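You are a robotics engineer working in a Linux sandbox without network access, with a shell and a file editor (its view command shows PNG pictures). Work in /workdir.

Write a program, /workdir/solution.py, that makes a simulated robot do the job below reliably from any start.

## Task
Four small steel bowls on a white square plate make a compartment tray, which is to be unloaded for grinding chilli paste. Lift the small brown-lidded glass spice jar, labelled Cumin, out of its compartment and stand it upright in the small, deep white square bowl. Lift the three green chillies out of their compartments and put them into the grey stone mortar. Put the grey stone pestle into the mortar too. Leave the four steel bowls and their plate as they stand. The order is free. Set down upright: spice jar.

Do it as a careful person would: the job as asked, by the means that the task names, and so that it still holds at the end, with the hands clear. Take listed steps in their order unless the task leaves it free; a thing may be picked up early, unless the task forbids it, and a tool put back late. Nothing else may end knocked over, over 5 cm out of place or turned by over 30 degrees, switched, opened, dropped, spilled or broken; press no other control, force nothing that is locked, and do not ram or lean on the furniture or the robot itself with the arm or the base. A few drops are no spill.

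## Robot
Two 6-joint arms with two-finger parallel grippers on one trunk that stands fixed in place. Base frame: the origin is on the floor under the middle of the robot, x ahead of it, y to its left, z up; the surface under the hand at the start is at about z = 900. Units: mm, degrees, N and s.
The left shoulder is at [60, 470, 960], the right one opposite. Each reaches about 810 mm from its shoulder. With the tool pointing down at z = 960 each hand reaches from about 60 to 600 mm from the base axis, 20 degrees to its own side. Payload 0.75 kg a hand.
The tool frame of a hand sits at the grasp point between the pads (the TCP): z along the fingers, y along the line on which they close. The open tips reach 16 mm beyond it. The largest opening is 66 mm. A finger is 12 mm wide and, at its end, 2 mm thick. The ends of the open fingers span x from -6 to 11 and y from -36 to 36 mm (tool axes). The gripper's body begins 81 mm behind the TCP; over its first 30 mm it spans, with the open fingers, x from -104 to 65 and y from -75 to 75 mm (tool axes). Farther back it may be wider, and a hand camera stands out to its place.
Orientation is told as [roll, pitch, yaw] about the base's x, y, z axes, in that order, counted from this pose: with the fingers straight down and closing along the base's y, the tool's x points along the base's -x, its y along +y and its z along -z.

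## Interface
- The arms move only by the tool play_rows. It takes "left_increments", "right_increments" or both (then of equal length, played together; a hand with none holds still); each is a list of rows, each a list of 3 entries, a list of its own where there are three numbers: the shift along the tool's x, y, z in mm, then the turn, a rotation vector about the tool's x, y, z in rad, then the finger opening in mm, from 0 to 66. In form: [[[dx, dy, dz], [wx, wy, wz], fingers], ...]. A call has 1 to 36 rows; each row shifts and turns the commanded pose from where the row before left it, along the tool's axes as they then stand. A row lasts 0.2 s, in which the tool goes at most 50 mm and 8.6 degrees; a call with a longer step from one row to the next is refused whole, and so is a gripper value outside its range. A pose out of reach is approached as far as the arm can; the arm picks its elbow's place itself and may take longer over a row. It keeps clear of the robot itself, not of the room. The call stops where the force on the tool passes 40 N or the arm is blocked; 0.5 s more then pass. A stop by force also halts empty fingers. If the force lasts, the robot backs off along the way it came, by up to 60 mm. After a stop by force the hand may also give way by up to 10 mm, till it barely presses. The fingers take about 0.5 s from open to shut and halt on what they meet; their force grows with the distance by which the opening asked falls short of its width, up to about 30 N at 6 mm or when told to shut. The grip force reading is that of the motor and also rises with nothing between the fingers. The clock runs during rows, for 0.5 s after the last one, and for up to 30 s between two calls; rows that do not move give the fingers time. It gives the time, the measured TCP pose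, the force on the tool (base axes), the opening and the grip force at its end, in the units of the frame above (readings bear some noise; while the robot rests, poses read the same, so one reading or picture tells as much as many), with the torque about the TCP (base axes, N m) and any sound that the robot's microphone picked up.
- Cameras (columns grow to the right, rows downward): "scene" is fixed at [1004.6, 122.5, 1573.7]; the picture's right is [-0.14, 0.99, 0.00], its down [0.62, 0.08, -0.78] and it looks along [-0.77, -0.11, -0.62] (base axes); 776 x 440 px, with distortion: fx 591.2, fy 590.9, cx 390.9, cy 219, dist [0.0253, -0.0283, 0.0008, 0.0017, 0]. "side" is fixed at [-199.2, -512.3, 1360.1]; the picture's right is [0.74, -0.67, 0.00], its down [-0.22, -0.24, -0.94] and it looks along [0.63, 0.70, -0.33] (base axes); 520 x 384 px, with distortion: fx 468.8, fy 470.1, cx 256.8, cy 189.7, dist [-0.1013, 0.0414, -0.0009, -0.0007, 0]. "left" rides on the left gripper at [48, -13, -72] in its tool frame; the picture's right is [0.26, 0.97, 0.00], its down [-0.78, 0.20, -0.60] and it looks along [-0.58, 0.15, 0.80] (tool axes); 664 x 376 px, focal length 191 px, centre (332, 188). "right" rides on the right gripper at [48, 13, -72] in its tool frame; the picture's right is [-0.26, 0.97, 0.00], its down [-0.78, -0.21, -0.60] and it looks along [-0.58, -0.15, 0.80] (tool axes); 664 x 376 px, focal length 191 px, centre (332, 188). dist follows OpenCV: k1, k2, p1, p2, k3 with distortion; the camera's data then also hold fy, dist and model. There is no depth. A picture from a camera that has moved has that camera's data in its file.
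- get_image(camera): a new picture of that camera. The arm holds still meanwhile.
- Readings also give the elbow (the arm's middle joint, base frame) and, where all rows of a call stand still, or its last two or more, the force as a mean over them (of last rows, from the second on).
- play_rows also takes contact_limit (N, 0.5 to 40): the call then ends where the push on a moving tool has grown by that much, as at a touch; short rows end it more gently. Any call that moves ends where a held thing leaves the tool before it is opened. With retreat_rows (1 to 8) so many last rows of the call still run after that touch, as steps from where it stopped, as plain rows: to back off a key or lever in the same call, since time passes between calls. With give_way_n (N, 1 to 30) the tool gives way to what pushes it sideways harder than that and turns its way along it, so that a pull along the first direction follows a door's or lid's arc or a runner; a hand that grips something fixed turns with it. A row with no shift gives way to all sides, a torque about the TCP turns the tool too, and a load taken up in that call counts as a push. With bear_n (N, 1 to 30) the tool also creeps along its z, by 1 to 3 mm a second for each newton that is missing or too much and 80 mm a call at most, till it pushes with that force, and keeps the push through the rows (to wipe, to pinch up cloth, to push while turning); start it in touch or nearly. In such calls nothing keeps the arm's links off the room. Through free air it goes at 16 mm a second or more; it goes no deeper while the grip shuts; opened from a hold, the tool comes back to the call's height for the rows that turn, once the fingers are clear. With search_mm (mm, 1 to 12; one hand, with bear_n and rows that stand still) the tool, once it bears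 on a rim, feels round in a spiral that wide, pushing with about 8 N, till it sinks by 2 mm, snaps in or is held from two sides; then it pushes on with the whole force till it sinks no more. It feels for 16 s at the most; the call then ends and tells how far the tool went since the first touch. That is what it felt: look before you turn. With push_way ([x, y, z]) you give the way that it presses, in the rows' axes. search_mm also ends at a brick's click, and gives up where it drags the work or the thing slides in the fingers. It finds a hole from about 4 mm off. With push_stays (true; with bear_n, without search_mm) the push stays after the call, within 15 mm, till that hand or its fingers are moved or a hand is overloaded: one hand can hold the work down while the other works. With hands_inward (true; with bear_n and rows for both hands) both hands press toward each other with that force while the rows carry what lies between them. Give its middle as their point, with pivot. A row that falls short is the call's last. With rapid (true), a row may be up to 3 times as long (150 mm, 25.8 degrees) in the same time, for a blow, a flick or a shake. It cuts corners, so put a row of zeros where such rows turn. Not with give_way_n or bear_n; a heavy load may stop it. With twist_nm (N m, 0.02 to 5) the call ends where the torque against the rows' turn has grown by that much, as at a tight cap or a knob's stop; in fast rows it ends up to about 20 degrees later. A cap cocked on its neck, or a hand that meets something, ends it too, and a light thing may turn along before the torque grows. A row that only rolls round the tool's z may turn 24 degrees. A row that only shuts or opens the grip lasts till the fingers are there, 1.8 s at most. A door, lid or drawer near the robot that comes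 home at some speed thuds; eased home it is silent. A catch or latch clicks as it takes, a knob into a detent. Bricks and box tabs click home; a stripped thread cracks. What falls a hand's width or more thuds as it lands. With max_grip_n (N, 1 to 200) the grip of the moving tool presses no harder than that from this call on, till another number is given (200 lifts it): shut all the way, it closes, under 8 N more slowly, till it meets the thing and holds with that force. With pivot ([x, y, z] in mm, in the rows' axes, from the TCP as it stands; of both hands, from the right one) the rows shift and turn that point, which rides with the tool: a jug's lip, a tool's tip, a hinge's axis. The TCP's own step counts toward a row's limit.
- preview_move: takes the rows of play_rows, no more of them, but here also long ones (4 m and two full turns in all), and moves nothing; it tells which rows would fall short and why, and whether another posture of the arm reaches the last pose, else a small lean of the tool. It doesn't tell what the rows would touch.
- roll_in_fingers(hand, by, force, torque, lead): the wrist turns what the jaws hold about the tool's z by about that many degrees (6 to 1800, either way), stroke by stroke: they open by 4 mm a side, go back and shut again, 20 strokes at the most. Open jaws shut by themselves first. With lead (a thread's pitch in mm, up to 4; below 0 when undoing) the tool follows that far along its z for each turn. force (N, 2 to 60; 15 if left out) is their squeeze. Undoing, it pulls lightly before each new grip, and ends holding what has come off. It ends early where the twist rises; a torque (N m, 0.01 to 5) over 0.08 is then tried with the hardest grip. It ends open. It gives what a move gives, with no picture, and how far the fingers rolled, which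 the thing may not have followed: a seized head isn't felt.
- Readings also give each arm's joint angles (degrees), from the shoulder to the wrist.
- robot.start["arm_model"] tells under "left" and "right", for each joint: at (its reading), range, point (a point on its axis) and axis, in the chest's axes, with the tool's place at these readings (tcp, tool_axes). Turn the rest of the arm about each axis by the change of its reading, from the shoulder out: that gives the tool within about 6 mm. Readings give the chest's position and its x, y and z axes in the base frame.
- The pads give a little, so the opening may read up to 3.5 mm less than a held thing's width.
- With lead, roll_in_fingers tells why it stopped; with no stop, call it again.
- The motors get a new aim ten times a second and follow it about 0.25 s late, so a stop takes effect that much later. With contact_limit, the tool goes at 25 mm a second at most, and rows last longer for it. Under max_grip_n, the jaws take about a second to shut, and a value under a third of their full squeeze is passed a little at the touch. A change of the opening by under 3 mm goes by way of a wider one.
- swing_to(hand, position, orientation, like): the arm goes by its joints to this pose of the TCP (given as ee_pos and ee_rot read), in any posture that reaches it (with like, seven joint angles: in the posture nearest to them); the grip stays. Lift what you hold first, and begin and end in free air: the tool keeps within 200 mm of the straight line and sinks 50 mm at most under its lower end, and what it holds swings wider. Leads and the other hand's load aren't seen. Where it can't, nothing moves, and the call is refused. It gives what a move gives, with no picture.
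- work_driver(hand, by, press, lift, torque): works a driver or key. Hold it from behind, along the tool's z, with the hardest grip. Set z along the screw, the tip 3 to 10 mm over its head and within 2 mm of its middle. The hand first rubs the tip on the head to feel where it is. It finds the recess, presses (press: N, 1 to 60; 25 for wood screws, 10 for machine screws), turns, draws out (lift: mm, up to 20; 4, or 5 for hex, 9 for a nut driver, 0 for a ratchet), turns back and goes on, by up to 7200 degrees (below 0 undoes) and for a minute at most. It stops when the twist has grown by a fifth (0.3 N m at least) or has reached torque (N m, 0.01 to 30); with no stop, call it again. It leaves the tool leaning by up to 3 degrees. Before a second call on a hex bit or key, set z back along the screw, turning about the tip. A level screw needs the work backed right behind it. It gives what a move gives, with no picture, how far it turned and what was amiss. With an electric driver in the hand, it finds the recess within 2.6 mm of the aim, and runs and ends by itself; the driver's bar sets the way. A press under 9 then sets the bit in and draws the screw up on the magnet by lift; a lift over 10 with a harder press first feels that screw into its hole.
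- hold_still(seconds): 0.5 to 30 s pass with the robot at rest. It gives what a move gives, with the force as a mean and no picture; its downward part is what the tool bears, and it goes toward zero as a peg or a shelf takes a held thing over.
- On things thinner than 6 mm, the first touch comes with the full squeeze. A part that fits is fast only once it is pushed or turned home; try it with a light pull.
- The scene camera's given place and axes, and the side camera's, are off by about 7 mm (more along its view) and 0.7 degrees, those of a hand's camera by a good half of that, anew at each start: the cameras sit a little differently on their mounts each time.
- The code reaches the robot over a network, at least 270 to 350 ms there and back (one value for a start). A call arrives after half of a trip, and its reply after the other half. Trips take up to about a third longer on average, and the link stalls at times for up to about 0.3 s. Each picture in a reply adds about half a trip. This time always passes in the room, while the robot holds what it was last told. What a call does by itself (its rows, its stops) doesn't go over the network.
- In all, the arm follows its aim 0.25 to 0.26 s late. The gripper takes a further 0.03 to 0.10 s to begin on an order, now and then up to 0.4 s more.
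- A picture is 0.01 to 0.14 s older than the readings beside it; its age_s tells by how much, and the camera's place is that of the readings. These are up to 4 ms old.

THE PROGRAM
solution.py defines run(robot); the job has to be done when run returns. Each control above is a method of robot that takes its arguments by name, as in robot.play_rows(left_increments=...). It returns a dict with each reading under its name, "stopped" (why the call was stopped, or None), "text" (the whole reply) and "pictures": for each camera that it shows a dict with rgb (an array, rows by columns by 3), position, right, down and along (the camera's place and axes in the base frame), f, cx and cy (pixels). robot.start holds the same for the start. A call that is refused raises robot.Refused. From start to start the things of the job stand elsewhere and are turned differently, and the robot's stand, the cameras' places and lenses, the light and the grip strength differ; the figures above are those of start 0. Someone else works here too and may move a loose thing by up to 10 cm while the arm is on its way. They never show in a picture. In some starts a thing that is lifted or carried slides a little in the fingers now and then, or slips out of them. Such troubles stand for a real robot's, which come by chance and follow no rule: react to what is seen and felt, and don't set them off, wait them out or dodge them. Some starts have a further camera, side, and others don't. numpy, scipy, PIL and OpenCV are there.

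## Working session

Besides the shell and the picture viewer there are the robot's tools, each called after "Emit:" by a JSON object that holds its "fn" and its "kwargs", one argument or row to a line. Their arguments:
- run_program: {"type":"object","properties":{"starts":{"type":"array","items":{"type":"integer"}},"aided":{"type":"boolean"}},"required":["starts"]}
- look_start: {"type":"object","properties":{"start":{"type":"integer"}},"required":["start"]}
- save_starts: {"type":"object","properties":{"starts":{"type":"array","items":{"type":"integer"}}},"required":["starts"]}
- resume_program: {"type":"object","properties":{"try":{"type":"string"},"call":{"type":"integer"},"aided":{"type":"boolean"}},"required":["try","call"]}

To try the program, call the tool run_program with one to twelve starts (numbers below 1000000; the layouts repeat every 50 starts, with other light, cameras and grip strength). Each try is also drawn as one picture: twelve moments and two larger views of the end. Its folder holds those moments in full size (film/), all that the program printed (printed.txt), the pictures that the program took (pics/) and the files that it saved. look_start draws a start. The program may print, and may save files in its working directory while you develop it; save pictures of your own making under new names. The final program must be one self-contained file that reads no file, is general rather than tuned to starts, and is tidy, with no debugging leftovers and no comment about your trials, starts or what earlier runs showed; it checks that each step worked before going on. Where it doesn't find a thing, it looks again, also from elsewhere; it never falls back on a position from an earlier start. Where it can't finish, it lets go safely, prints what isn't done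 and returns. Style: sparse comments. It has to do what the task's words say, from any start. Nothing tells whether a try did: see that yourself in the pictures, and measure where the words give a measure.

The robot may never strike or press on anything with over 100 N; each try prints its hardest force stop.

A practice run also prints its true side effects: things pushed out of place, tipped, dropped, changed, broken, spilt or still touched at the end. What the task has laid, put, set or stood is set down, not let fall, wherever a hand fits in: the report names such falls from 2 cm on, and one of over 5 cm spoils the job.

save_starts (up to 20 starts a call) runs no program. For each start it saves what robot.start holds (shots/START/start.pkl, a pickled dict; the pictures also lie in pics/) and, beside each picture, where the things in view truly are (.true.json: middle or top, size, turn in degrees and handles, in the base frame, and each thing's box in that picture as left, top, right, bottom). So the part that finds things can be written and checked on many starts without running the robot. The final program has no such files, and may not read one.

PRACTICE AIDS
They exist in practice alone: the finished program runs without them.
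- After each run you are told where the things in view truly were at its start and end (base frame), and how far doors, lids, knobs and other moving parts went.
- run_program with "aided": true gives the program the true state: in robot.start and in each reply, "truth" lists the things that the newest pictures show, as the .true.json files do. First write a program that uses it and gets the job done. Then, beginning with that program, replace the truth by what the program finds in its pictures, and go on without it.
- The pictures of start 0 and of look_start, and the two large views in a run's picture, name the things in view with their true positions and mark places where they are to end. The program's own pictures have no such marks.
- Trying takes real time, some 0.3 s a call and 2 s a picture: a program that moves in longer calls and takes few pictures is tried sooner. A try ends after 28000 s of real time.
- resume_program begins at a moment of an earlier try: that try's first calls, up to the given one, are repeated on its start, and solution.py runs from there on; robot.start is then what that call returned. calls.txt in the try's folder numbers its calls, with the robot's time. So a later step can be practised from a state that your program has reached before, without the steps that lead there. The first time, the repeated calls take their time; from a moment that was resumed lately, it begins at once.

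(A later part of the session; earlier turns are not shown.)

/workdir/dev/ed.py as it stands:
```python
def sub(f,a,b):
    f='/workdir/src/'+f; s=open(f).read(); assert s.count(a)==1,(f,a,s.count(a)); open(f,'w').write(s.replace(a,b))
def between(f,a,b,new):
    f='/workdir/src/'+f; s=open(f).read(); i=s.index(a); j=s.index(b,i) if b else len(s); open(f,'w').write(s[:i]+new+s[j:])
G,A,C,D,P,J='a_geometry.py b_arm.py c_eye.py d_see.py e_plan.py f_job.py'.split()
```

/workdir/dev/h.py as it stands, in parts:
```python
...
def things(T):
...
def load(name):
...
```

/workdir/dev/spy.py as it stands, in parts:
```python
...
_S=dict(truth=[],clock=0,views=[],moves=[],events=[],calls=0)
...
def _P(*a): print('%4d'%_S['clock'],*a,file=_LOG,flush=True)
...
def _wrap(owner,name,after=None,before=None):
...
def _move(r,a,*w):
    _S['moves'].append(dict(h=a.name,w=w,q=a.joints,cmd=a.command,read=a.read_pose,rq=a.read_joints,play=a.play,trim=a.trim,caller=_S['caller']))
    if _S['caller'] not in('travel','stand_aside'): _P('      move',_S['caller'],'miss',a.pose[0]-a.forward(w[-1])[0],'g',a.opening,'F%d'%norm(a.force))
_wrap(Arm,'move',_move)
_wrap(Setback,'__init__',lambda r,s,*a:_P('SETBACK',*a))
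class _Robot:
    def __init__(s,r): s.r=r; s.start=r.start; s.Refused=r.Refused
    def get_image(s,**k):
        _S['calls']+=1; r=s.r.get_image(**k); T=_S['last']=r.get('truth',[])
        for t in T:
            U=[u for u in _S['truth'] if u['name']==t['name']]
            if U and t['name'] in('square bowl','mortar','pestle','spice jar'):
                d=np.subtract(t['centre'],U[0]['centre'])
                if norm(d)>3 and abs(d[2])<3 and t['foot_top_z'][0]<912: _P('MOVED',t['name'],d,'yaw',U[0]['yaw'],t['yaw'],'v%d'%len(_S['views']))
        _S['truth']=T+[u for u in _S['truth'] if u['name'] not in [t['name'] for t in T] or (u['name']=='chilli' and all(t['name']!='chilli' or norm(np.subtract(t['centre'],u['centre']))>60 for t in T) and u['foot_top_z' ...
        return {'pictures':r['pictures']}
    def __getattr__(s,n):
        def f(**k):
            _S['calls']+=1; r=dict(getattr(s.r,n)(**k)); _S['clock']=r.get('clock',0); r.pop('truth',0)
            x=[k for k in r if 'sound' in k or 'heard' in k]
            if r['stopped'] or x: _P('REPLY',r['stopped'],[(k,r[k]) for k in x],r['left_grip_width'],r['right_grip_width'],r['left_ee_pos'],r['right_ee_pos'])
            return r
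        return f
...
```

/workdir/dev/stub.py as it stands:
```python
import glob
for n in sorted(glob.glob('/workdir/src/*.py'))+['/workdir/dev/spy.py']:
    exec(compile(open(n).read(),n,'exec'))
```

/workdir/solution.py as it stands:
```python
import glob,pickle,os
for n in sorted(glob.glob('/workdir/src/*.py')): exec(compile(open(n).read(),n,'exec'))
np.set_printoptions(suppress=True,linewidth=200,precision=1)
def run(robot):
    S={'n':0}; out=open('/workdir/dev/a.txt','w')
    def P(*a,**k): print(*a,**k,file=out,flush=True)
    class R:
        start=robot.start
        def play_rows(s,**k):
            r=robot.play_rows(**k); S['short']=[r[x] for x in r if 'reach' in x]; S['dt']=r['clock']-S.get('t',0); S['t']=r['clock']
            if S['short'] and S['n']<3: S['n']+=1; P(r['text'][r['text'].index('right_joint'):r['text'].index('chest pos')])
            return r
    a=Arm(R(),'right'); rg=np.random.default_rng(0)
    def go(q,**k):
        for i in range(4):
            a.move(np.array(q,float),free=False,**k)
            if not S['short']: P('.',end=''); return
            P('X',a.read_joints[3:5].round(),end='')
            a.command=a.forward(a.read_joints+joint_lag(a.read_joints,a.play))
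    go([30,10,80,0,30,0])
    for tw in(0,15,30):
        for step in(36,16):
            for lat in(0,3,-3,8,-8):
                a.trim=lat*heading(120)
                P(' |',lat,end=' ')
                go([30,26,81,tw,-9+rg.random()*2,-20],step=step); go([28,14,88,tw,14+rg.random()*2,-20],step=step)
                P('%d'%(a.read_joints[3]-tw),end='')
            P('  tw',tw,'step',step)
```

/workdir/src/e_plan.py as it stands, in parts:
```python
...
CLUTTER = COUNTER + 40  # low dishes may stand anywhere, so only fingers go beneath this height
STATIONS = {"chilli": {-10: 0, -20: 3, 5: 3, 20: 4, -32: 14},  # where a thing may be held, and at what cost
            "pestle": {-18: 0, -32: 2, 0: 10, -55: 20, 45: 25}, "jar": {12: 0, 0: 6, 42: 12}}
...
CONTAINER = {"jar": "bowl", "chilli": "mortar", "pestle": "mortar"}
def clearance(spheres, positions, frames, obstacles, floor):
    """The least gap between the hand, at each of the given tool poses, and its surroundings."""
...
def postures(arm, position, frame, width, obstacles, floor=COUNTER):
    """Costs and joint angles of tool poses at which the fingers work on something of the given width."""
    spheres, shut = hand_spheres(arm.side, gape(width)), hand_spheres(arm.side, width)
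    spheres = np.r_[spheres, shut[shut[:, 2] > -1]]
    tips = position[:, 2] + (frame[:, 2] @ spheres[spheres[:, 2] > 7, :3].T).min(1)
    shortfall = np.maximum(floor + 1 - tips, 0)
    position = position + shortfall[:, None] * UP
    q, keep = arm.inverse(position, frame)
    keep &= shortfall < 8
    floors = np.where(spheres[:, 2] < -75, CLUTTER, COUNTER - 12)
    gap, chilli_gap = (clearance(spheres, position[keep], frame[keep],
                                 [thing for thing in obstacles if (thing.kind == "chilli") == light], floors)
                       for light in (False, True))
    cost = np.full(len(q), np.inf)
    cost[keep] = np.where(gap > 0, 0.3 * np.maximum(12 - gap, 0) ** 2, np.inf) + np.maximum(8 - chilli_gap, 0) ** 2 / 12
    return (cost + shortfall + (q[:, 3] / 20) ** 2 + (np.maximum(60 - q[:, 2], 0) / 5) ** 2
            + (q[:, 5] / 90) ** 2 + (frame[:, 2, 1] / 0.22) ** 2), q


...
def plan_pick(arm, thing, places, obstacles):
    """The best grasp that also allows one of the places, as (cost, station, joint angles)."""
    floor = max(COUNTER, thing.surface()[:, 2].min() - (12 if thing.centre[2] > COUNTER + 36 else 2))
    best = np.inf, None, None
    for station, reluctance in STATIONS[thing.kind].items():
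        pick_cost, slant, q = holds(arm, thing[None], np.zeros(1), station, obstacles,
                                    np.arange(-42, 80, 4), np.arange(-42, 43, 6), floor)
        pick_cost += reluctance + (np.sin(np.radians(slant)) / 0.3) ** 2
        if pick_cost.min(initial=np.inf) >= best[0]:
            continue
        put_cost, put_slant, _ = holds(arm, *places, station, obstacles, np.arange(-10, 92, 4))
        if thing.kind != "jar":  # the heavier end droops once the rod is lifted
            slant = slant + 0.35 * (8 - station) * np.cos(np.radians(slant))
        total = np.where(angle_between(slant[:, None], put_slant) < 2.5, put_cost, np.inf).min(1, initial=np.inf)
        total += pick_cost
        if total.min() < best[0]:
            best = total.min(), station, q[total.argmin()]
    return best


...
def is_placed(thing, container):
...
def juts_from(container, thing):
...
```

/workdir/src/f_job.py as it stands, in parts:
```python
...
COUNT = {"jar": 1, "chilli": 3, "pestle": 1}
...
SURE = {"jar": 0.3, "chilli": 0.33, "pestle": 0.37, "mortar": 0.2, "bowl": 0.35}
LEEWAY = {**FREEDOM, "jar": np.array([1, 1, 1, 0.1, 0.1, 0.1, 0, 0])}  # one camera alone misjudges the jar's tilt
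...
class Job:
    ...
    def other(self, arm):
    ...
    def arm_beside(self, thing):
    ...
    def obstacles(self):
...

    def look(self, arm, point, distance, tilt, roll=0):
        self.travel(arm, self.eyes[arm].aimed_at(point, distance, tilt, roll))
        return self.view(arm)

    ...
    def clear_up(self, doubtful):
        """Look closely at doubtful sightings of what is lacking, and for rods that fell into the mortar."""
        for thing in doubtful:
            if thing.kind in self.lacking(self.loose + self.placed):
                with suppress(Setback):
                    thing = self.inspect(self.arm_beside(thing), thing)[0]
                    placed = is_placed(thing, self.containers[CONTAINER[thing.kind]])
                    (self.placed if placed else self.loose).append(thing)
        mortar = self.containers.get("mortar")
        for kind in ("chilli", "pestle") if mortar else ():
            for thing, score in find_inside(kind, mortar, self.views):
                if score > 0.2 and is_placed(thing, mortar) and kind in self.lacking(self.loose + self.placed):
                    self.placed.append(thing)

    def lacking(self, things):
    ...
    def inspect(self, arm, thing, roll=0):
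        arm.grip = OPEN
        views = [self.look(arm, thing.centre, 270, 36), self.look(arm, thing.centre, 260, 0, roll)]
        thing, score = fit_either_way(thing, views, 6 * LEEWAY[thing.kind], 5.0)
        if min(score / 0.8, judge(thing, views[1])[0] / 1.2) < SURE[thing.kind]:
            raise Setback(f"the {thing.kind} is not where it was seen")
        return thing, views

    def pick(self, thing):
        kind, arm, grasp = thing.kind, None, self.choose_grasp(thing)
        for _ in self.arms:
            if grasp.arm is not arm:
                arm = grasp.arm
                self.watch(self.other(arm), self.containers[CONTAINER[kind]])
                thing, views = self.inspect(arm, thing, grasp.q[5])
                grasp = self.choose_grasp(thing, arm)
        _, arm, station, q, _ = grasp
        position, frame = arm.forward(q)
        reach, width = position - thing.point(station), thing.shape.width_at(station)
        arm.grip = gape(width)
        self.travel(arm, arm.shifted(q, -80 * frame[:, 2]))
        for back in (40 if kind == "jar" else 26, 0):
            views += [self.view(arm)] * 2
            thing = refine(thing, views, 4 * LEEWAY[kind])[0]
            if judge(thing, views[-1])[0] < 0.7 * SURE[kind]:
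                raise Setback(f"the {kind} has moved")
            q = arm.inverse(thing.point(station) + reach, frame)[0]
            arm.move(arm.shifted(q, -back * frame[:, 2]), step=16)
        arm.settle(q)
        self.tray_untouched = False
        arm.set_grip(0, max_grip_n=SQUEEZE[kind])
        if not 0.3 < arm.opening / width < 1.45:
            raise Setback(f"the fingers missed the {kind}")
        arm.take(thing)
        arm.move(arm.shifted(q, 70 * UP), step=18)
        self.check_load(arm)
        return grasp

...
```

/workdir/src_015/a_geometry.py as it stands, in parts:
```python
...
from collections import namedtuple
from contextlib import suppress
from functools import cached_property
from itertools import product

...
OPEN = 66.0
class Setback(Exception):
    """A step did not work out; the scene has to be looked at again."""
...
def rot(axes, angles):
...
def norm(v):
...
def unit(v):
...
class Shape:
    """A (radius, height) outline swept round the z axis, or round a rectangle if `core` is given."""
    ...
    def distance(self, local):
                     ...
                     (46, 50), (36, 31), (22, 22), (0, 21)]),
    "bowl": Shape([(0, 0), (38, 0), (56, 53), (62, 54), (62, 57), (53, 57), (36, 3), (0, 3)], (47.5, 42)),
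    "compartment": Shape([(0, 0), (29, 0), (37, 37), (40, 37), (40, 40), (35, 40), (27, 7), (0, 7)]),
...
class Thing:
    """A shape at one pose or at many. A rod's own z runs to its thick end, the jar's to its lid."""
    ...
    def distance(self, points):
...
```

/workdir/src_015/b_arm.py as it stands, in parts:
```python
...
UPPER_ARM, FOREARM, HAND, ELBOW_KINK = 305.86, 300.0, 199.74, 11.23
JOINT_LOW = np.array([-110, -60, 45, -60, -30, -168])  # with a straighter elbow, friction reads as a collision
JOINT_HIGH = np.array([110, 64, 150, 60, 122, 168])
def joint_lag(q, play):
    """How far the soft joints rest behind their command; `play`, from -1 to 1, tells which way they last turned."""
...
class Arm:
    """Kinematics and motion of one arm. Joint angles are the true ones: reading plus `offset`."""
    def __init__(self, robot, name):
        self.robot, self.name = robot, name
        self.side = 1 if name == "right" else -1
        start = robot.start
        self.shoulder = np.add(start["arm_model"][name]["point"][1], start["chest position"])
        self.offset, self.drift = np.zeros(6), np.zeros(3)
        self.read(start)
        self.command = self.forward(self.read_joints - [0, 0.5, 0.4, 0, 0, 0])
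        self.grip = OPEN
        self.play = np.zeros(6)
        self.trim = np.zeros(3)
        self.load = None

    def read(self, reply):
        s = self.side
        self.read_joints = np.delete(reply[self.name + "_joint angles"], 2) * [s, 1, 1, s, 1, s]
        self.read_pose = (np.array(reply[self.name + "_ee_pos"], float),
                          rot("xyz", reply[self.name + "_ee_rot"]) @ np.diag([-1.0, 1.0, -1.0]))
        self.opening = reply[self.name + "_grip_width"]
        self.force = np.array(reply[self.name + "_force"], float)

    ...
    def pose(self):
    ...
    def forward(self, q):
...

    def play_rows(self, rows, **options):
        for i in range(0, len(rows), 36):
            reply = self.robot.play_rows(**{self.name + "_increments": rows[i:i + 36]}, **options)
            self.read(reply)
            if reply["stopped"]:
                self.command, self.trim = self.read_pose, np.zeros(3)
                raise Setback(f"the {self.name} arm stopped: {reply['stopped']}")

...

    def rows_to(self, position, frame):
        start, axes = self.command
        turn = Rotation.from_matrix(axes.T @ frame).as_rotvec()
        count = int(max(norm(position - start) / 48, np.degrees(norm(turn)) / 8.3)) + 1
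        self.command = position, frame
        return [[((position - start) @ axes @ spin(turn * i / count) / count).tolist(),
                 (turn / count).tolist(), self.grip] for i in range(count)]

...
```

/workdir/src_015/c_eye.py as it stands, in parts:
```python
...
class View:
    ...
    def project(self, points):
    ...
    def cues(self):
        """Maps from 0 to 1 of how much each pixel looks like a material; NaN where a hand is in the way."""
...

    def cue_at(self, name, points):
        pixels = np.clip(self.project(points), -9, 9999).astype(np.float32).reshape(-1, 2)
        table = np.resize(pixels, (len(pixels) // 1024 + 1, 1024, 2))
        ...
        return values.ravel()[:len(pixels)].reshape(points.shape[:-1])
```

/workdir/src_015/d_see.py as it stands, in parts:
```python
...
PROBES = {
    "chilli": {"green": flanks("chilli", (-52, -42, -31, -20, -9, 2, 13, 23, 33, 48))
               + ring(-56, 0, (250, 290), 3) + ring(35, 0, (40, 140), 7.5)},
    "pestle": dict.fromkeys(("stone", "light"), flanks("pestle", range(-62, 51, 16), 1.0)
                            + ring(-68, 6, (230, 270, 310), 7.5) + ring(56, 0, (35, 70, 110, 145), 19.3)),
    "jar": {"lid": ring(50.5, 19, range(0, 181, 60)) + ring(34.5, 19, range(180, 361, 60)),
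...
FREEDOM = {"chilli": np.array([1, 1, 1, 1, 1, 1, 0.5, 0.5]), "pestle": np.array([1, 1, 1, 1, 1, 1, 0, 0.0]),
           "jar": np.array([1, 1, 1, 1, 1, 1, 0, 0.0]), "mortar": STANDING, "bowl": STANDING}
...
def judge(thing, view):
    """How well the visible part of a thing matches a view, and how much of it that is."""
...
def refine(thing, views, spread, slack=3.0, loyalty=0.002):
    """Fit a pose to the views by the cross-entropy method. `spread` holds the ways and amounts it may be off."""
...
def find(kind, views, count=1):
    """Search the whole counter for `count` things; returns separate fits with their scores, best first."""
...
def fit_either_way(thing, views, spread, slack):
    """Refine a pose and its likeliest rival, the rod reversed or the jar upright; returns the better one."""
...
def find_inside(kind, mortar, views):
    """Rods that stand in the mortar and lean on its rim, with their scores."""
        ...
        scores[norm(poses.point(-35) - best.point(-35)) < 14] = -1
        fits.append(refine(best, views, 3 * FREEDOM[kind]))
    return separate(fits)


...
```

```bash
cd /workdir && cat dev/a.txt
```

```text
. | 0 ..0 | 3 ..-2 | -3 ..1 | 8 right_joint angles: [29.5, 20.2, 0.0, 84.9, -15.9, 2.4, -4.0]
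right_elbow: [198.9, -389.2, 1222.2]
right hand out of reach, approached as far as the arm can: row 5 (row 5: the arm can't take that pose from this posture; short by 7.0 mm and 2.0 degrees)
right joints allow a turn about the tool's z of: [200.0, -210.0]

X [-16.   2.]right_joint angles: [30.5, 21.7, 0.0, 83.3, -29.9, 1.4, 9.8]
right_elbow: [200.4, -385.5, 1217.2]
right hand out of reach, approached as far as the arm can: row 3 (row 3: the arm can't take that pose from this posture; short by 4.0 mm and 1.0 degrees)
right joints allow a turn about the tool's z of: [200.0, -300.0]

X [-30.   1.].right_joint angles: [32.2, 23.0, 0.0, 82.5, 54.8, -3.6, -74.2]
right_elbow: [202.7, -379.0, 1213.4]
right hand out of reach, approached as far as the arm can: row 3 (row 3: the arm can't take that pose from this posture; short by 4.0 mm and 1.0 degrees)
right joints allow a turn about the tool's z of: [270.0, -110.0]

X [55. -4.]X [65. -1.].-1 | -8 X [28.  4.]X [46.  1.]X [54.  0.].X [-50.  -3.].-156  tw 0 step 36
 | 0 .X [-60.  -2.].8 | 3 X [48.  3.]..-1 | -3 ..0 | 8 X [-21.   1.].X [31. -2.]X [-19.   5.].-6 | -8 X [1. 1.]X [2. 1.]X [2. 1.]X [2. 1.].3  tw 0 step 16
 | 0 ..-1 | 3 .X [26. -0.].-1 | -3 ..2 | 8 X [-4.  2.]X [-20.   2.].X [56. -3.]X [72. -1.]X [74.  0.].-2 | -8 X [37.  3.]X [55.  1.].X [-65.  -4.].-163  tw 15 step 36
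 | 0 .X [-51.  -2.].6 | 3 X [44.  2.]..0 | -3 X [26.  1.].X [ 2. -2.]X [-2. -0.].8 | 8 ..0 | -8 X [64.  2.]..13  tw 15 step 16
 | 0 X [61.  2.].X [66.  0.].8 | 3 X [58.  3.]..0 | -3 ..1 | 8 ..-1 | -8 X [46.  2.]X [57.  1.].X [-38.  -4.].-166  tw 30 step 36
 | 0 ..-160 | 3 .X [175. -14.].0 | -3 ..1 | 8 X [14.  0.].X [54. -1.]X [61. -0.]X [62. -0.].-4 | -8 X [42.  1.]X [50.  1.]..-166  tw 30 step 16
```

```bash
cd /workdir/dev && export OMP_NUM_THREADS=1 && cat > t.py <<'E'
from h import *
np.set_printoptions(precision=2)
for n in('018_start50','018_start59','018_start112'):
    L=pickle.load(open(f'/workdir/runs/{n}/log.pkl','rb'))
    for h in('right','left'):
        a=Arm(types.SimpleNamespace(start=L['start']),h)
        M=[m for m in L['moves'] if m['h']==h]
        e=np.array([np.r_[m['read'][0]-a.forward(m['rq'])[0],np.degrees(Rotation.from_matrix(m['read'][1]@a.forward(m['rq'])[1].T).as_rotvec())] for m in M])
        print(n,h,a.shoulder,e.mean(0),e.std(0),L['start']['chest position'],L['start'][h+'_ee_rot'])
print(L['start']['arm_model']['right'])
E
python t.py
```

```text
018_start50 right [  60.1 -470.2  960.1] [-0.06  0.19 -0.01  0.05 -0.   -0.04] [0.19 0.21 0.34 0.06 0.05 0.05] [0.1, -0.2, 960.1] [-0.7, 0.3, 0.0]
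018_start50 left [ 60.1 469.8 960.1] [-0.13  0.13 -0.12 -0.03  0.01  0.02] [0.27 0.27 0.34 0.05 0.06 0.06] [0.1, -0.2, 960.1] [0.6, 0.3, 0.0]
018_start59 right [  59.9 -470.   960.1] [ 0.12  0.01 -0.    0.06 -0.01 -0.03] [0.25 0.2  0.39 0.06 0.05 0.05] [-0.1, -0.0, 960.1] [-0.5, 0.2, 0.1]
018_start59 left [ 59.9 470.  960.1] [ 0.11 -0.12 -0.07 -0.04 -0.    0.03] [0.23 0.2  0.4  0.05 0.06 0.05] [-0.1, -0.0, 960.1] [0.6, 0.3, -0.1]
018_start112 right [  60.1 -469.9  959.9] [-0.09 -0.1   0.13  0.03 -0.01 -0.04] [0.24 0.24 0.33 0.05 0.06 0.05] [0.1, 0.1, 959.9] [-0.3, 0.2, 0.0]
018_start112 left [ 60.1 470.1 959.9] [-0.11 -0.12  0.09 -0.03 -0.    0.03] [0.21 0.24 0.32 0.05 0.06 0.05] [0.1, 0.1, 959.9] [-0.1, 0.4, -0.1]
{'at': [49.04, 2.02, 0.0, 64.41, 0.02, 113.99, 48.96], 'range': [[-175.0, 175.0], [-104.0, 70.0], [0.0, 0.0], [2.0, 178.0], [-175.0, 175.0], [-105.0, 126.0], [-175.0, 175.0]], 'point': [[60.0, -470.0, -48.0], [60.0, -470.0, 0.0], [60.0, -470.0, 0.0], [105.9, -417.1, 297.7], [226.1, -278.6, 377.7], [286.2, -209.4, 417.7], [285.6, -210.0, 312.9]], 'axis': [[0.0, 0.0, 1.0], [-0.7552, 0.6555, 0.0], [0.0, 0.0, 0.0], [-0.7552, 0.6555, 0.0], [0.6008, 0.6922, 0.3998], [-0.7553, 0.6554, 0.0003], [-0.0051, -0.0054, -1.0]], 'slides': [False, False, False, False, False, False, False], 'tcp': [285.2, -210.5, 217.9], 'tool_axes': [[-1.0, -0.0008, 0.0043], [-0.0008, 1.0, -0.0054], [-0.0043, -0.0054, -1.0]]}
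```

```bash
cd /workdir/dev && python - <<'E'
from ed import *
sub(A,'''        self.command = self.forward(self.read_joints - [0, 0.5, 0.4, 0, 0, 0])
        self.grip = OPEN
        self.play = np.zeros(6)
        self.trim = np.zeros(3)
        self.load = None
''','''        self.play, self.trim = np.zeros(6), np.zeros(6)
        self.grip, self.load, self.command = OPEN, None, None
''')
sub(A,'''        self.side = 1 if name == "right" else -1
''','''        self.side = 1 if name == "right" else -1
        self.signs = np.array([self.side, 1, 1, self.side, 1, self.side])
''')
sub(A,'''        s = self.side
        self.read_joints = np.delete(reply[self.name + "_joint angles"], 2) * [s, 1, 1, s, 1, s]
        self.read_pose = (np.array(reply[self.name + "_ee_pos"], float),
                          rot("xyz", reply[self.name + "_ee_rot"]) @ np.diag([-1.0, 1.0, -1.0]))
''','''        self.read_joints = np.delete(reply[self.name + "_joint angles"], 2) * self.signs
        self.read_pose = np.array(reply[self.name + "_ee_pos"], float), rot("xyz", reply[self.name + "_ee_rot"]) @ DOWN
''')
sub(A,'''JOINT_LOW =''','''DOWN = np.diag([-1.0, 1.0, -1.0])
JOINT_LOW =''')
sub(C,'np.diag([-1.0, 1.0, -1.0])','DOWN')
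between(A,'    def play_rows(self','    def rows_to','''    def call(self, control, **arguments):
        """Use a control of the robot; returns False if the arm fell short of a pose."""
        try:
            reply = control(**arguments)
        except self.robot.Refused as refusal:
            self.command = None
            raise Setback(f"the {self.name} arm refused a move: {refusal}") from None
        self.read(reply)
        if reply["stopped"]:
            self.command, self.trim = self.read_pose, np.zeros(6)
            raise Setback(f"the {self.name} arm {reply['stopped']}")
        return "out of reach" not in reply["text"]

    def play_rows(self, rows, **options):
        return all(self.call(self.robot.play_rows, **{self.name + "_increments": rows[i:i + 36]}, **options)
                   for i in range(0, len(rows), 36))

    def set_grip(self, opening, wait=1, **options):
        self.grip = float(np.clip(opening, 0, OPEN))
        self.play_rows([[[0, 0, 0], [0, 0, 0], self.grip]] * wait, **options)

    def pose_for(self, q):
        """The pose to command so that the joints come to rest at `q`."""
        position, frame = self.forward(q - self.offset + joint_lag(q, self.play) + self.trim)
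        return position - self.drift, frame

    def swing(self, q):
        """Go a short way by the joints alone, which also makes the commanded pose known."""
        self.command = position, frame = self.pose_for(q)
        self.call(self.robot.swing_to, hand=self.name, position=position.tolist(),
                  orientation=Rotation.from_matrix(frame @ DOWN).as_euler("xyz", degrees=True).tolist(),
                  like=np.insert((q - self.offset) * self.signs, 2, 0).tolist())

    def move(self, *waypoints, step=36.0, free=True):
        """Go through joint waypoints, easing in and out."""
        path = np.array([self.joints, *waypoints])
        lever = max(norm(self.forward(q)[0] - self.shoulder) for q in path)
        cost = np.radians([lever, lever, 480, 290, 290, 290])
        run = np.r_[0, np.cumsum(norm(np.diff(path, axis=0) * cost) + 1e-6)]
        count = int(np.ceil(run[-1] / step)) + 2
        pace = np.minimum(np.minimum(np.arange(count), np.arange(count)[::-1]) + 0.6, 2.5)
        self.trace(np.stack([np.interp(np.cumsum(pace) / pace.sum() * run[-1], run, column) for column in path.T], -1))
        if free:
            self.trim = np.clip(self.trim + (path[-1] - self.joints) * [0.8, 0.8, 0.8, 0, 0.8, 0], -1.2, 1.2)

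    def trace(self, path):
        if self.command is None:
            self.swing(self.joints)
        rows = []
        for last, q in zip([self.joints, *path], path):
            self.play = np.clip(self.play + (q - last) / 0.4, -1, 1)
            rows += self.rows_to(*self.pose_for(q))
        if not self.play_rows(rows + [[[0, 0, 0], [0, 0, 0], self.grip]]):  # rows may fail at a straight wrist
            reached = np.argmin([norm(self.forward(q)[0] - self.pose[0]) for q in path])
            past = next((i for i in range(reached + 1, len(path)) if abs(path[i, 4]) > 5), len(path) - 1)
            self.swing(path[past])
            if past < len(path) - 1:
                self.trace(path[past + 1:])

''')
E
cd .. && cat > dev/res3.py <<'E'
import glob,pickle,os
for n in sorted(glob.glob('/workdir/src/*.py')): exec(compile(open(n).read(),n,'exec'))
np.set_printoptions(suppress=True,linewidth=200,precision=1)
def run(robot):
    S={'n':0,'t':0}; out=open('/workdir/dev/a.txt','w')
    def P(*a,**k): print(*a,**k,file=out,flush=True)
    class R:
        start=robot.start; Refused=robot.Refused
        def play_rows(s,**k):
            r=robot.play_rows(**k); S['t']=r['clock']
            if 'out of reach' in r['text']: P('X',r['right_joint angles'][4:6],end='')
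            return r
        def swing_to(s,**k):
            r=robot.swing_to(**k); P('S%.1fs'%(r['clock']-S['t']),np.subtract(r['right_joint angles'],k['like'])[4:6],end=''); S['t']=r['clock']
            if S['n']<2: S['n']+=1; P(r['text'][r['text'].index('right_elbow'):r['text'].index('chest pos')],r['stopped'])
            return r
    a=Arm(R(),'right'); rg=np.random.default_rng(0)
    def go(q,**k):
        try: a.move(np.array(q,float),**k); P(' %d/%.0f'%(a.read_joints[3]-q[3],norm(a.pose[0]-a.forward(np.array(q,float))[0])),end='')
        except Setback as e: P(e)
    go([30,10,80,0,30,0])
    for tw in(0,15,30):
        for step in(36,16):
            for lat in range(3):
                P(' |',end='')
                go([30,26,81,tw,-9+rg.random()*2,-20],step=step); go([28,14,88,tw,14+rg.random()*2,-20],step=step)
            go([30,22,81,tw,rg.random()-.5,-20],step=step); go([31,20,81,tw,rg.random()-.5,-20],step=step); go([28,14,88,tw,14,-20],step=step)
            P('  tw',tw,'step',step)
    for w in(-8,0.1,8,-.3,1,20):
        try: a.swing(np.array([28,14,88,10,w,-20.]))
        except Setback as e: P(e)
E
cp dev/res3.py solution.py
```

```text
(no output)
```

Emit:
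{"fn": "run_program", "kwargs": {
  "starts": [51],
  "aided": true
}}

```text
start 51: the program ran to its end; ended at 180 s after 62 calls; force stops 0; side effects: none; picture: runs/021_start51/film.png
truly, at the start (base frame, mm): spice jar middle [403.0, -123.0, 957.0], turned -90.0 degrees; square bowl middle [310.0, 94.0, 929.0], turned 87.0 degrees; chilli middle [403.0, -217.0, 949.0], turned -90.0 degrees; mortar middle [504.0, 59.0, 945.0], turned 160.0 degrees; chilli middle [497.0, -123.0, 949.0], turned -90.0 degrees; chilli middle [497.0, -217.0, 949.0], turned -90.0 degrees; pestle middle [382.0, 271.0, 919.0], turned 61.0 degrees; lid middle [403.0, -123.0, 1001.0], turned -90.0 degrees; small steel bowl middle [403.0, -217.0, 921.0], turned -90.0 degrees; small steel bowl middle [403.0, -123.0, 921.0], turned -90.0 degrees; square plate middle [450.0, -170.0, 908.0], turned -90.0 degrees; small steel bowl middle [497.0, -217.0, 921.0], turned -90.0 degrees; small steel bowl middle [497.0, -123.0, 921.0], turned -90.0 degrees; measuring jug middle [650.0, 585.0, 972.0], turned -110.0 degrees; chilli paste bowl middle [585.0, 247.0, 918.0], turned -90.0 degrees
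truly, at the end (base frame, mm): spice jar middle [403.0, -123.0, 957.0], turned -90.0 degrees; square bowl middle [310.0, 94.0, 929.0], turned 87.0 degrees; chilli middle [403.0, -217.0, 949.0], turned -90.0 degrees; mortar middle [504.0, 59.0, 945.0], turned 160.0 degrees; chilli middle [497.0, -123.0, 949.0], turned -90.0 degrees; chilli middle [497.0, -217.0, 949.0], turned -90.0 degrees; pestle middle [382.0, 271.0, 919.0], turned 61.0 degrees; small steel bowl middle [497.0, -217.0, 921.0], turned -90.0 degrees; small steel bowl middle [497.0, -123.0, 921.0], turned -90.0 degrees; lid middle [403.0, -123.0, 1001.0], turned -90.0 degrees; square plate middle [450.0, -170.0, 908.0], turned -90.0 degrees; steel tumbler middle [694.0, -337.0, 953.0], turned -90.0 degrees; small steel bowl middle [403.0, -217.0, 921.0], turned -90.0 degrees; small steel bowl middle [403.0, -123.0, 921.0], turned -90.0 degrees; mixer speed dial middle [874.0, -206.0, 989.0], turned to -0.0 degrees (shut 0.0, open 105.0); peeled garlic clove middle [560.0, -478.0, 908.0]
truly, parts that move: mixer speed dial turns from 0 (shut) to 105 (open) degrees: -0 at the start, -0 to -0 on the way, -0 at the end
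```

```bash
cd /workdir && cat dev/a.txt
```

```text
S1.4s [ 0.2 -0.1]right_elbow: [136.2, -383.6, 1244.3]
 None
 0/1 | 1/2 0/2 | -1/1 0/2 | 2/2 0/3 0/2 0/1 0/1  tw 0 step 36
 | 0/1 0/2 | 3/3 0/2 | 1/2 0/2 0/4 0/2 0/3  tw 0 step 16
 | 1/3 -1/1 | 0/0 0/2 | 0/3 0/3 -4/2 -3/2 -1/3  tw 15 step 36
 | 1/1 0/4 | 0/4 -1/2 | 0/1 -1/1 -2/2 -2/4 0/3  tw 15 step 16
 | 0/2 0/2 | 1/1 -1/4 | 0/3 0/1 -1/2 -2/4 0/2  tw 30 step 36
 | 0/2 0/2 | 0/3 0/3 | -1/4 1/3 3/3 3/2 1/2  tw 30 step 16
S1.6s [-1.8  1. ]right_elbow: [173.1, -410.7, 1237.6]
 None
S1.2s [0.6 0.1]S1.3s [-0.8  0. ]S1.2s [0.9 1. ]S1.1s [2.  0.6]S1.5s [-0.1  0.3]
```

```bash
cd /workdir/dev && export OMP_NUM_THREADS=1 && cat c.py; python c.py 018_start60 546,-50,910 110 - 38 39 40 41 42 43 47 48 52 53 54 59 62 63
```

```text
# c.py RUN x,y,z r cue|- ids...
from h import *
A,E,V,L=load(sys.argv[1]); c=eval(sys.argv[2]); r=float(sys.argv[3]); cue=sys.argv[4]
ims=[]
for i in sys.argv[5:]:
    v=V[int(i)]; ims.append(crop(v,c,r,240))
    if cue!='-': ims.append(crop(v,c,r,240,cue))
sheet('/workdir/dev/g1.png',ims,min(6,len(ims)))
```

View /workdir/dev/g1.png

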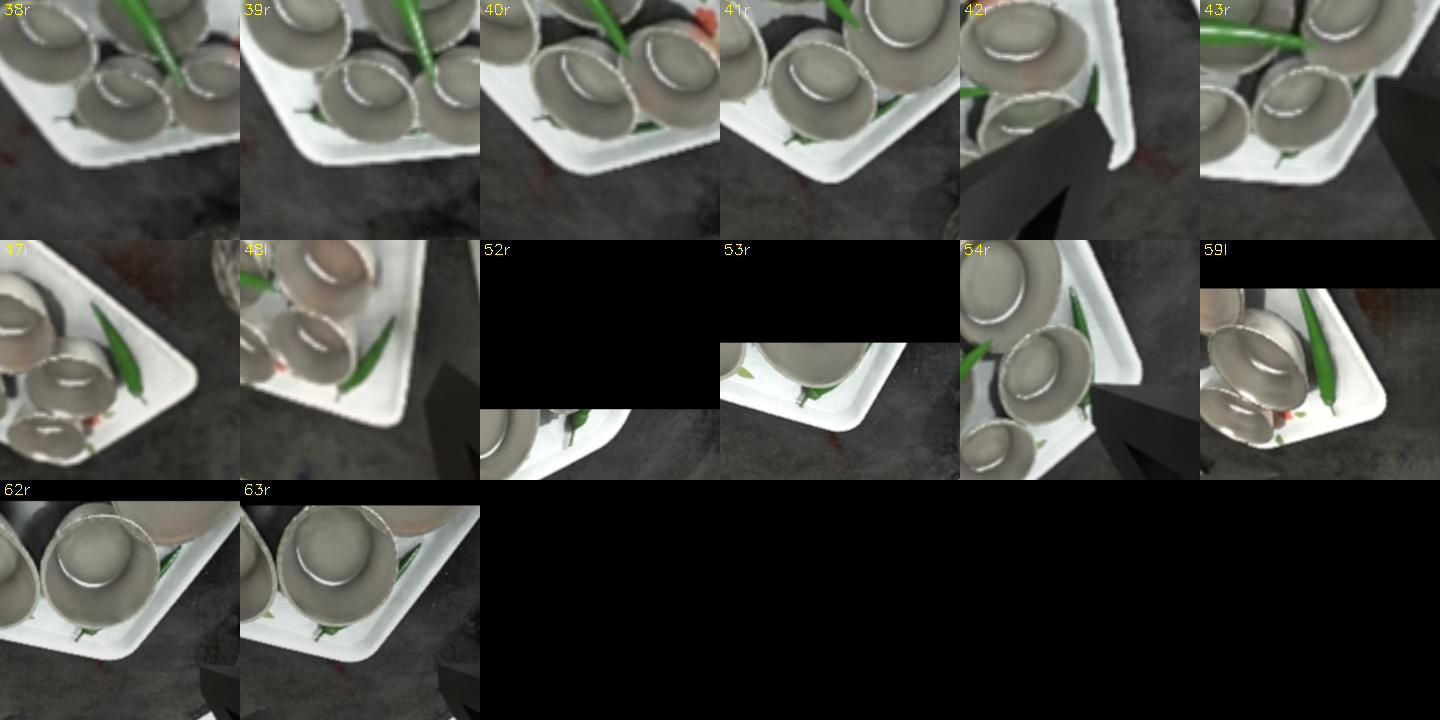

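```bash
cd /workdir && grep -n "PICK\|REPLY" runs/018_start51/log.txt | cut -c1-120 | tail -5; W=170 dev/L 018_start51 770 1069 "move pick\|move settle\| pick v\|find bowl\|find mortar\|find chilli"; tail -12 runs/015_start51/log.txt | cut -c1-160
```

```text
99: 376 REPLY stopped in row 22 (right hand): the arm was blocked; the commanded pose is now the measured one [] 65.9 66
113: 491 PICK chilli(402,-222,955) az-90 el0 err[-1,-5,6] y-90 t1 z939-960 call 218 rss 504
148: 677 PICK pestle(381,272,917) az60 el2 err[-1,1,-2] y61 t0 z900-939 call 293 rss 618
157: 729 REPLY stopped in row 9 (left hand): the held thing left the tool; the commanded pose is now the measured one []
177: 851 PICK pestle(376,269,917) az61 el2 err[-1,2,-2] y62 t0 z900-939 call 361 rss 618
 790 find pestle v130/12 | 0.55 pestle(375,268,917) az61 el1 err[-2,1,-2] y62 t0 z900-939 | 0.23 
 790 STOCK doubt 2 loose ['pestle'] placed ['chilli', 'chilli', 'chilli']
 851 find pestle v142/24 | 0.59 pestle(376,269,917) az61 el2 err[-1,2,-2] y62 t0 z900-939 | 0.25 
 851 STOCK doubt 2 loose ['pestle'] placed ['chilli', 'chilli', 'chilli']
 851 inside chilli | 0.48 chilli(604,-1,980) az-119 el-44 err[-1,0,5] y-119 t52 z920-1029 | 0.32 chilli(593,7,989) az-157 el-25 err[4,12,15] y-143 t61 z917-1030
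 851 inside pestle | 0.10 
 851 PICK pestle(376,269,917) az61 el2 err[-1,2,-2] y62 t0 z900-939 call 361 rss 618
 851 plan left 7 -18 [-39. 10. 105. 6. 68. 77.] 1.1s
 886 inspect v144 0.59 pestle(375,268,923) az62 el2 err[-2,1,4] y62 t0 z900-939 0.70/1.0 0.73/1.0
 886 plan left -3 -18 [-39. 10. 104. 6. 69. 77.] 1.1s
 898 grip 0.0 -> 26.0 [365.2 250.3 919.6]
 901 check_load v147 0.43 pestle(376,269,984) az61 el3 err[0,1,0] y61 t1 z964-1004 0.58/0.5
 901 place [-46. 38. 74. -3. -14. 16.] [ 554. -39.7 1020.4] pestle(557,-36,1000) az63 el-74
 911 check_load v148 0.41 pestle(547,-30,1093) az9 el-73 err[0,1,-9] y5 t101 z1022-1182 0.54/0.5
 911 place [-47. 40. 59. 4. 14. 18.] [ 553.9 -56.3 1022.7] pestle(557,-45,997) az73 el-64
 916 check_load v150 0.37 pestle(551,-37,1095) az52 el-68 err[1,2,-8] y52 t85 z1024-1181 0.52/0.5
 916 place [-47. 40. 60. 4. 13. 17.] [ 552. -54.2 1022.2] pestle(556,-45,997) az70 el-65
 922 move lower miss [-1.8 -0.7 2.5] g 26.1 F5
 926 grip 40.1 -> 39.9 [ 549.9 -55.9 1024. ]
 987 find pestle v163/12 | 0.26 pestle(547,-211,921) az-93 el-1 err[-7,-163,-75] y70 t78 z916-1075 | 0.21 
 987 STOCK doubt 3 loose [] placed ['chilli', 'chilli', 'chilli', 'pestle']
1047 find pestle v175/24 | 0.27 pestle(548,-210,921) az-92 el-2 err[-6,-162,-75] y70 t78 z916-1075 | 0.20 
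1047 STOCK doubt 2 loose [] placed ['chilli', 'chilli', 'chilli', 'pestle']
1047 inside chilli | 0.32 chilli(606,2,979) az-115 el-48 err[0,3,5] y-115 t58 z919-1030 | 0.29 chilli(595,15,992) az-157 el-31 err[3,9,14] y-142 t62 z919-1037 | 0.19 chil
1047 inside pestle | 0.28 pestle(554,-51,995) az79 el-65 err[0,-3,-1] y70 t78 z916-1075
1068 FINAL spice jar [ 33. -18. 927.] t 89 [900.0, 954.0]
1068 FINAL chilli [ 19. 22. 978.] t 62 [919.0, 1037.0]
1068 FINAL chilli [ 0. 27. 968.] t 60 [912.0, 1023.0]
1068 FINAL chilli [ 33. 15. 974.] t 58 [919.0, 1030.0]
1068 FINAL pestle [-19. -32. 996.] t 78 [916.0, 1075.0]
1068 END cpu 146 rss 618
 295 SETBACK the right arm stopped: stopped in row 17 (right hand): the held thing left the tool; the commanded pose is now the measured one
 295   release at [ 505.6   64.  1090.8]
 297       move release miss [ 0.9 -0.6  1.5] g 0.0 F5
 299     grip 14.0 -> 14.1 [ 506.3   63.7 1091.7]
 302       move release miss [-0.9 -1.4 16.6] g 14.1 F24
 305       move release miss [-2.4 -3.6 17.5] g 34.0 F25
 359   find bowl v60/12 0.71 bowl(310,92,900) err[0,-2,0]
 359   find mortar v60/12 0.42 mortar(504,58,900) err[0,-1,0]
 359   find jar v60/12 | 0.39 jar(308,94,952) az0 el90 err[-1,-1,-1] y-69 t0 z903-1003
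 359   find chilli v60/12 | 0.84 chilli(403,-223,952) az-89 el0 err[0,-6,3] y-90 t1 z939-959 | 0.33 chilli(499,72,960) az-32 el-43 err[-8,1,1] y-142 t139 z913-1
 359   find pestle v60/12 | 0.32 pestle(380,272,917) az59 el2 err[-2,1,-2] y61 t0 z900-939 | 0.31 
 359 STOCK doubt 3 loose ['chilli'] placed ['jar', 'chilli']
```

```bash
cd /workdir/dev && python - <<'E'
from ed import *
sub(A,'''            self.command = None
            raise Setback(f"the {self.name} arm refused''','''            self.command = self.pose_for(self.joints)
            raise Setback(f"the {self.name} arm refused''')
sub(A,'self.command, self.trim = self.read_pose, np.zeros(6)','self.command = None')
sub(A,'''        if free:
            self.trim =''','''        if free:
            if norm(self.forward(path[-1])[0] - self.pose[0]) > 22:
                raise Setback(f"something holds the {self.name} arm back")
            self.trim =''')
sub(G,'from contextlib import suppress\n','from contextlib import suppress\nfrom copy import copy\n')
sub(G,'''    "bowl": Shape(''','''    "bunch": Shape([(0, 80), (55, 80), (74, 100), (72, 125), (58, 146), (0, 146)]),  # where chillies jut from the mortar
    "bowl": Shape(''')
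sub(C,'''    def cue_at(self''','''    def past(self, obstacles, thing):
        """This view with those parts of a thing blanked out that lie behind obstacles."""
        points = np.array([thing.point(s) for s in np.arange(thing.shape.low + 6, thing.shape.high - 5, 6)])
        rays = points[:, None] + unit(self.position - points)[:, None] * np.arange(12, 170, 3)[:, None]
        hidden = points[np.min([other.distance(rays).min(1) for other in obstacles], 0) < 0]
        if not len(hidden):
            return self
        view, clear = copy(self), np.ones(self.picture["rgb"].shape[:2], np.uint8)
        for point in hidden:
            radius = (thing.shape.radius + 5) * self.eye.focal / norm(point - self.position)
            cv2.circle(clear, np.clip(self.project(point), -999, 9999).astype(int).tolist(), int(radius) + 1, 0, -1)
        view.cues = {name: np.where(clear, self.cues[name], np.float32("nan")) for name in PROBES[thing.kind]}
        return view

    def cue_at(self''')
between(P,'    gap, chilli_gap = (','    return (cost + shortfall','''    firm, tray, soft = (clearance(spheres, position[keep], frame[keep],
                                  [thing for thing in obstacles if thing.kind in kinds], floors)
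                        for kinds in (("mortar", "bowl", "jar", "pestle"), ["compartment"], ("chilli", "bunch")))
    cost = np.full(len(q), np.inf)
    cost[keep] = (np.where((firm > 0) & (tray > -6), 0.3 * np.maximum(12 - np.minimum(firm, tray), 0) ** 2, np.inf)
                  + np.maximum(8 - soft, 0) ** 2 / 12)
''')
sub(P,'''    best = np.inf, None, None
''','''    filled = [Thing("bunch", mortar.centre) for mortar in obstacles if mortar.kind == "mortar"
              and not juts_from(mortar, thing) and sum(juts_from(mortar, other) for other in obstacles) > 1]
    best = np.inf, None, None
''')
sub(P,'np.zeros(1), station, obstacles,','np.zeros(1), station, obstacles + filled,')
sub(P,'20: 4, -32: 14}','20: 4, -32: 14, 32: 25, -42: 40}')
sub(J,'''        thing, score = fit_either_way(thing, views, 6 * LEEWAY[thing.kind], 5.0)
        if min(score / 0.8, judge(thing, views[1])[0] / 1.2) < SURE[thing.kind]:''','''        views = self.showing(thing, views) or self.showing(thing, self.views)[-2:]
        thing, score = fit_either_way(thing, views, 6 * LEEWAY[thing.kind], 5.0) if views else (thing, 0.0)
        if score < 0.8 * SURE[thing.kind] or judge(thing, views[-1])[0] < 1.2 * SURE[thing.kind]:''')
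sub(J,'''            views += [self.view(arm)] * 2
''','''            views += self.showing(thing, [self.view(arm)]) * 2
''')
sub(J,'''    def look(self, arm''','''    def showing(self, thing, views):
        """Those of the views in which a good part of a thing is not hidden behind the dishes."""
        dishes = [*self.containers.values(), *self.compartments]
        return [view for view in (view.past(dishes, thing) for view in views) if judge(thing, view)[1] > 0.3]

    def look(self, arm''')
E
cat > t.py <<'E'
from h import *
def job(n):
    A,E,V,L=load(n); j=Job.__new__(Job)
    W=things({(t['name'],tuple(np.round(np.array(t['centre'])/30+.37))):t for v in V[:18] for t in v.truth}.values())
    j.containers={t.kind:t for t in W if t.kind not in COUNT}; j.compartments=[Thing('compartment',[*t.centre[:2],900]) for t in W if t.kind in('jar','chilli')]
    return j,V,L
if __name__=='__main__':
  for n in sys.argv[1:]:
    j,V,L=job(n); print(n)
    for e in [e for e in L['events'] if e['name']=='stock'][:3]:
        vs=[V[i] for i in e['views']]; T=things({(t['name'],tuple(np.round(np.array(t['centre'])/6+.37))):t for v in vs for t in v.truth}.values())
        m=j.containers['mortar']=[t for t in T if t.kind=='mortar'][0]
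        def re(t,s):
            u,r=refine(t,j.showing(t,vs),3*FREEDOM[t.kind]); return '%.2f>%.2f%s'%(s,r,'*' if min(norm(w.centre-u.centre) for w in T if w.kind==u.kind)<20 else '')
        print('  ',*[k[0]+' '+' '.join(re(*f) for f in find(k,vs,COUNT[k])[:COUNT[k]+2])+' |' for k in COUNT],'in',*[re(*f) for f in find_inside('chilli',m,vs)],'p',*[re(*f) for f in find_inside('pestle',m,vs)])
        for v in vs: v.__dict__.pop('cues')
E
export OMP_NUM_THREADS=1; cp t.py k3.py; python k3.py 018_start60 018_start50 > a.txt & python k3.py 018_start112 018_start113 > b.txt; wait; cat a.txt b.txt
```

```text
018_start60
   j 0.58>0.60* 0.28>0.33 0.23>0.23 | c 0.81>0.81* 0.79>0.79* 0.75>0.75* | p 0.54>0.55* 0.23>0.13 | in 0.01>0.02 0.01>0.01 0.00>0.00 0.00>0.00 p 0.15>0.16
   j 0.51>0.49* 0.30>0.29 0.23>0.22 | c 0.86>0.86* 0.56>0.76* 0.28>0.00* 0.18>0.11 0.14>0.14 | p 0.48>0.53* 0.24>0.24 0.15>0.19 | in 0.53>0.76* 0.50>0.78* 0.30>0.44* p 0.15>0.15
   j 0.52>0.51* 0.30>0.27 0.28>0.25 | c 0.87>0.87* 0.53>0.74* 0.32>0.27* 0.14>0.16 | p 0.55>0.57* 0.22>0.23 0.10>0.11 | in 0.52>0.73* p 0.13>0.13
018_start50
   j 0.61>0.62* 0.17>0.17 0.04>0.04 | c 0.78>0.78* 0.74>0.74* 0.66>0.66* | p 0.63>0.63* | in 0.00>0.00 0.00>0.00 0.00>0.00 p 0.13>0.10
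   j 0.52>0.49* 0.10>0.14 0.03>0.03 | c 0.60>0.72* 0.37>0.38 0.32>0.41 0.31>0.36 | p 0.64>0.65* 0.18>0.15 | in 0.59>0.72* 0.41>0.54* 0.34>0.40 p 0.12>0.12 0.11>0.11
   j 0.50>0.48* 0.03>0.04 0.01>0.01 | c 0.33>0.34 0.31>0.00 0.31>0.00* 0.29>0.31 0.22>0.00 | p 0.25>0.24 0.23>0.22 0.19>0.16 | in 0.30>0.32* 0.27>0.27 0.26>0.34* 0.21>0.26* p 0.37>0.44*
018_start112
   j 0.65>0.66* 0.22>0.23 0.19>0.19 | c 0.81>0.81* 0.75>0.75* 0.71>0.71* | p 0.64>0.63* 0.26>0.07 | in 0.01>0.01 0.00>0.00 0.00>0.00 p 0.17>0.18
   j 0.59>0.59* 0.23>0.23 0.19>0.20 | c 0.49>0.53* 0.35>0.33 0.25>0.31* 0.19>0.33 0.19>0.12* | p 0.64>0.63* 0.19>0.15 | in 0.48>0.53* 0.32>0.36 0.18>0.22 p 0.12>0.15
   j 0.60>0.60* 0.24>0.26 0.22>0.23 | c 0.39>0.77* 0.38>0.39 0.29>0.00 0.26>0.24 0.24>0.09 | p 0.21>0.21 0.21>0.16 | in 0.36>0.37 0.31>0.34 p 0.40>0.50*
018_start113
   j 0.60>0.61* 0.16>0.17 0.12>0.16 | c 0.83>0.82* 0.73>0.74* 0.69>0.70* | p 0.46>0.47* 0.30>0.27 | in 0.00>0.00 0.00>0.00 0.00>0.00 p 0.15>0.15
   j 0.48>0.47* 0.23>0.22 0.06>0.05 | c 0.57>0.67* 0.46>0.60* 0.35>0.48* 0.30>0.39* 0.29>0.11* | p 0.44>0.46* 0.22>0.23 | in 0.58>0.68* 0.43>0.65* 0.42>0.63* 0.29>0.43* p 0.12>0.14 0.11>0.10
   j 0.47>0.46* 0.22>0.22 0.07>0.04 | c 0.29>0.20 0.27>0.02 0.25>0.26 0.15>0.00 | p 0.22>0.22 0.20>0.23 | in 0.21>0.21* 0.11>0.12 p 0.28>0.33*
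```

```bash
cd /workdir/dev && python - <<'E'
from ed import *
sub(J,'''self.showing(thing, self.views)[-2:]
        thing, score = fit_either_way(thing, views, 6 * LEEWAY[thing.kind], 5.0) if views else (thing, 0.0)''','''sorted(self.views, key=lambda v: np.prod(judge(thing, v)))[-2:]
        thing, score = fit_either_way(thing, views, 6 * LEEWAY[thing.kind], 5.0)''')
sub(D,'refine(best, views, 3 * FREEDOM[kind]))','refine(best, [view.past([mortar], best) for view in views], 3 * FREEDOM[kind]))')
between(J,'        for thing in doubtful:','        mortar = self.containers.get("mortar")','''        for thing in doubtful:
            for arm in (self.arm_beside(thing), self.other(self.arm_beside(thing))):
                with suppress(Setback):
                    if thing.kind in self.lacking(self.loose + self.placed):
                        thing = self.inspect(arm, thing)[0]
                        placed = is_placed(thing, self.containers[CONTAINER[thing.kind]])
                        (self.placed if placed else self.loose).append(thing)
                    break
''')
sub(J,'''        for kind in ("chilli", "pestle") if mortar else ():''','''        for kind, sure in (("chilli", 0.35), ("pestle", 0.26)) if mortar else ():''')
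sub(J,'if score > 0.2 and is_placed','if score > sure and is_placed')
s=open('spy.py').read()
s=s.replace("class _Robot:","""import json as _json
_DROP=_json.load(open('/workdir/dev/drop.json')); _rows=Arm.play_rows; _take=Arm.take
def _take2(a,t):
    if a.load is None:
        rg=_S.setdefault('rg',np.random.default_rng(int(a.robot.start['pictures']['scene']['f']*100)+_DROP['seed']))
        _S['fuse']=int(rg.integers(*_DROP['rows'])) if rg.random()<_DROP[t.kind] and _S.get('drops',0)<_DROP['most'] else None
    _take(a,t)
def _rows2(a,rows,**o):
    k=_S.get('fuse')
    if a.load is None or k is None: return _rows(a,rows,**o)
    if k>len(rows): _S['fuse']-=len(rows); return _rows(a,rows,**o)
    _S['fuse']=None; _S['drops']=_S.get('drops',0)+1; z=[0,0,0]; w=min(a.opening+12,66)
    _rows(a,rows[:k]+[r[:2]+[w] for r in rows[k:k+2]]+[[z,z,w]]*3+[[z,z,0]]*2); a.command=None
    raise Setback('TEST DROP %s at %s call %d'%(a.load.kind,a.pose[0].round(),_S['calls']))
Arm.take,Arm.play_rows=_take2,_rows2
_wrap(Arm,'swing',lambda r,a,*_:_S['clock']>60 and _P('SWING',a.joints))
class _Robot:""")
s=s.replace("if _S['caller'] not in('travel','stand_aside'): _P(","if _S['caller'] not in('travel','stand_aside') or norm(a.pose[0]-a.forward(w[-1])[0])>10: _P(")
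open('spy.py','w').write(s)
s=open('S').read().replace('RELAY','RELAY\\|SWING'); open('S','w').write(s)
E
echo '{"seed":0,"rows":[5,40],"most":2,"jar":0,"chilli":0,"pestle":0}' > drop.json; cd ..; cp dev/stub.py solution.py
```

```text
(no output)
```

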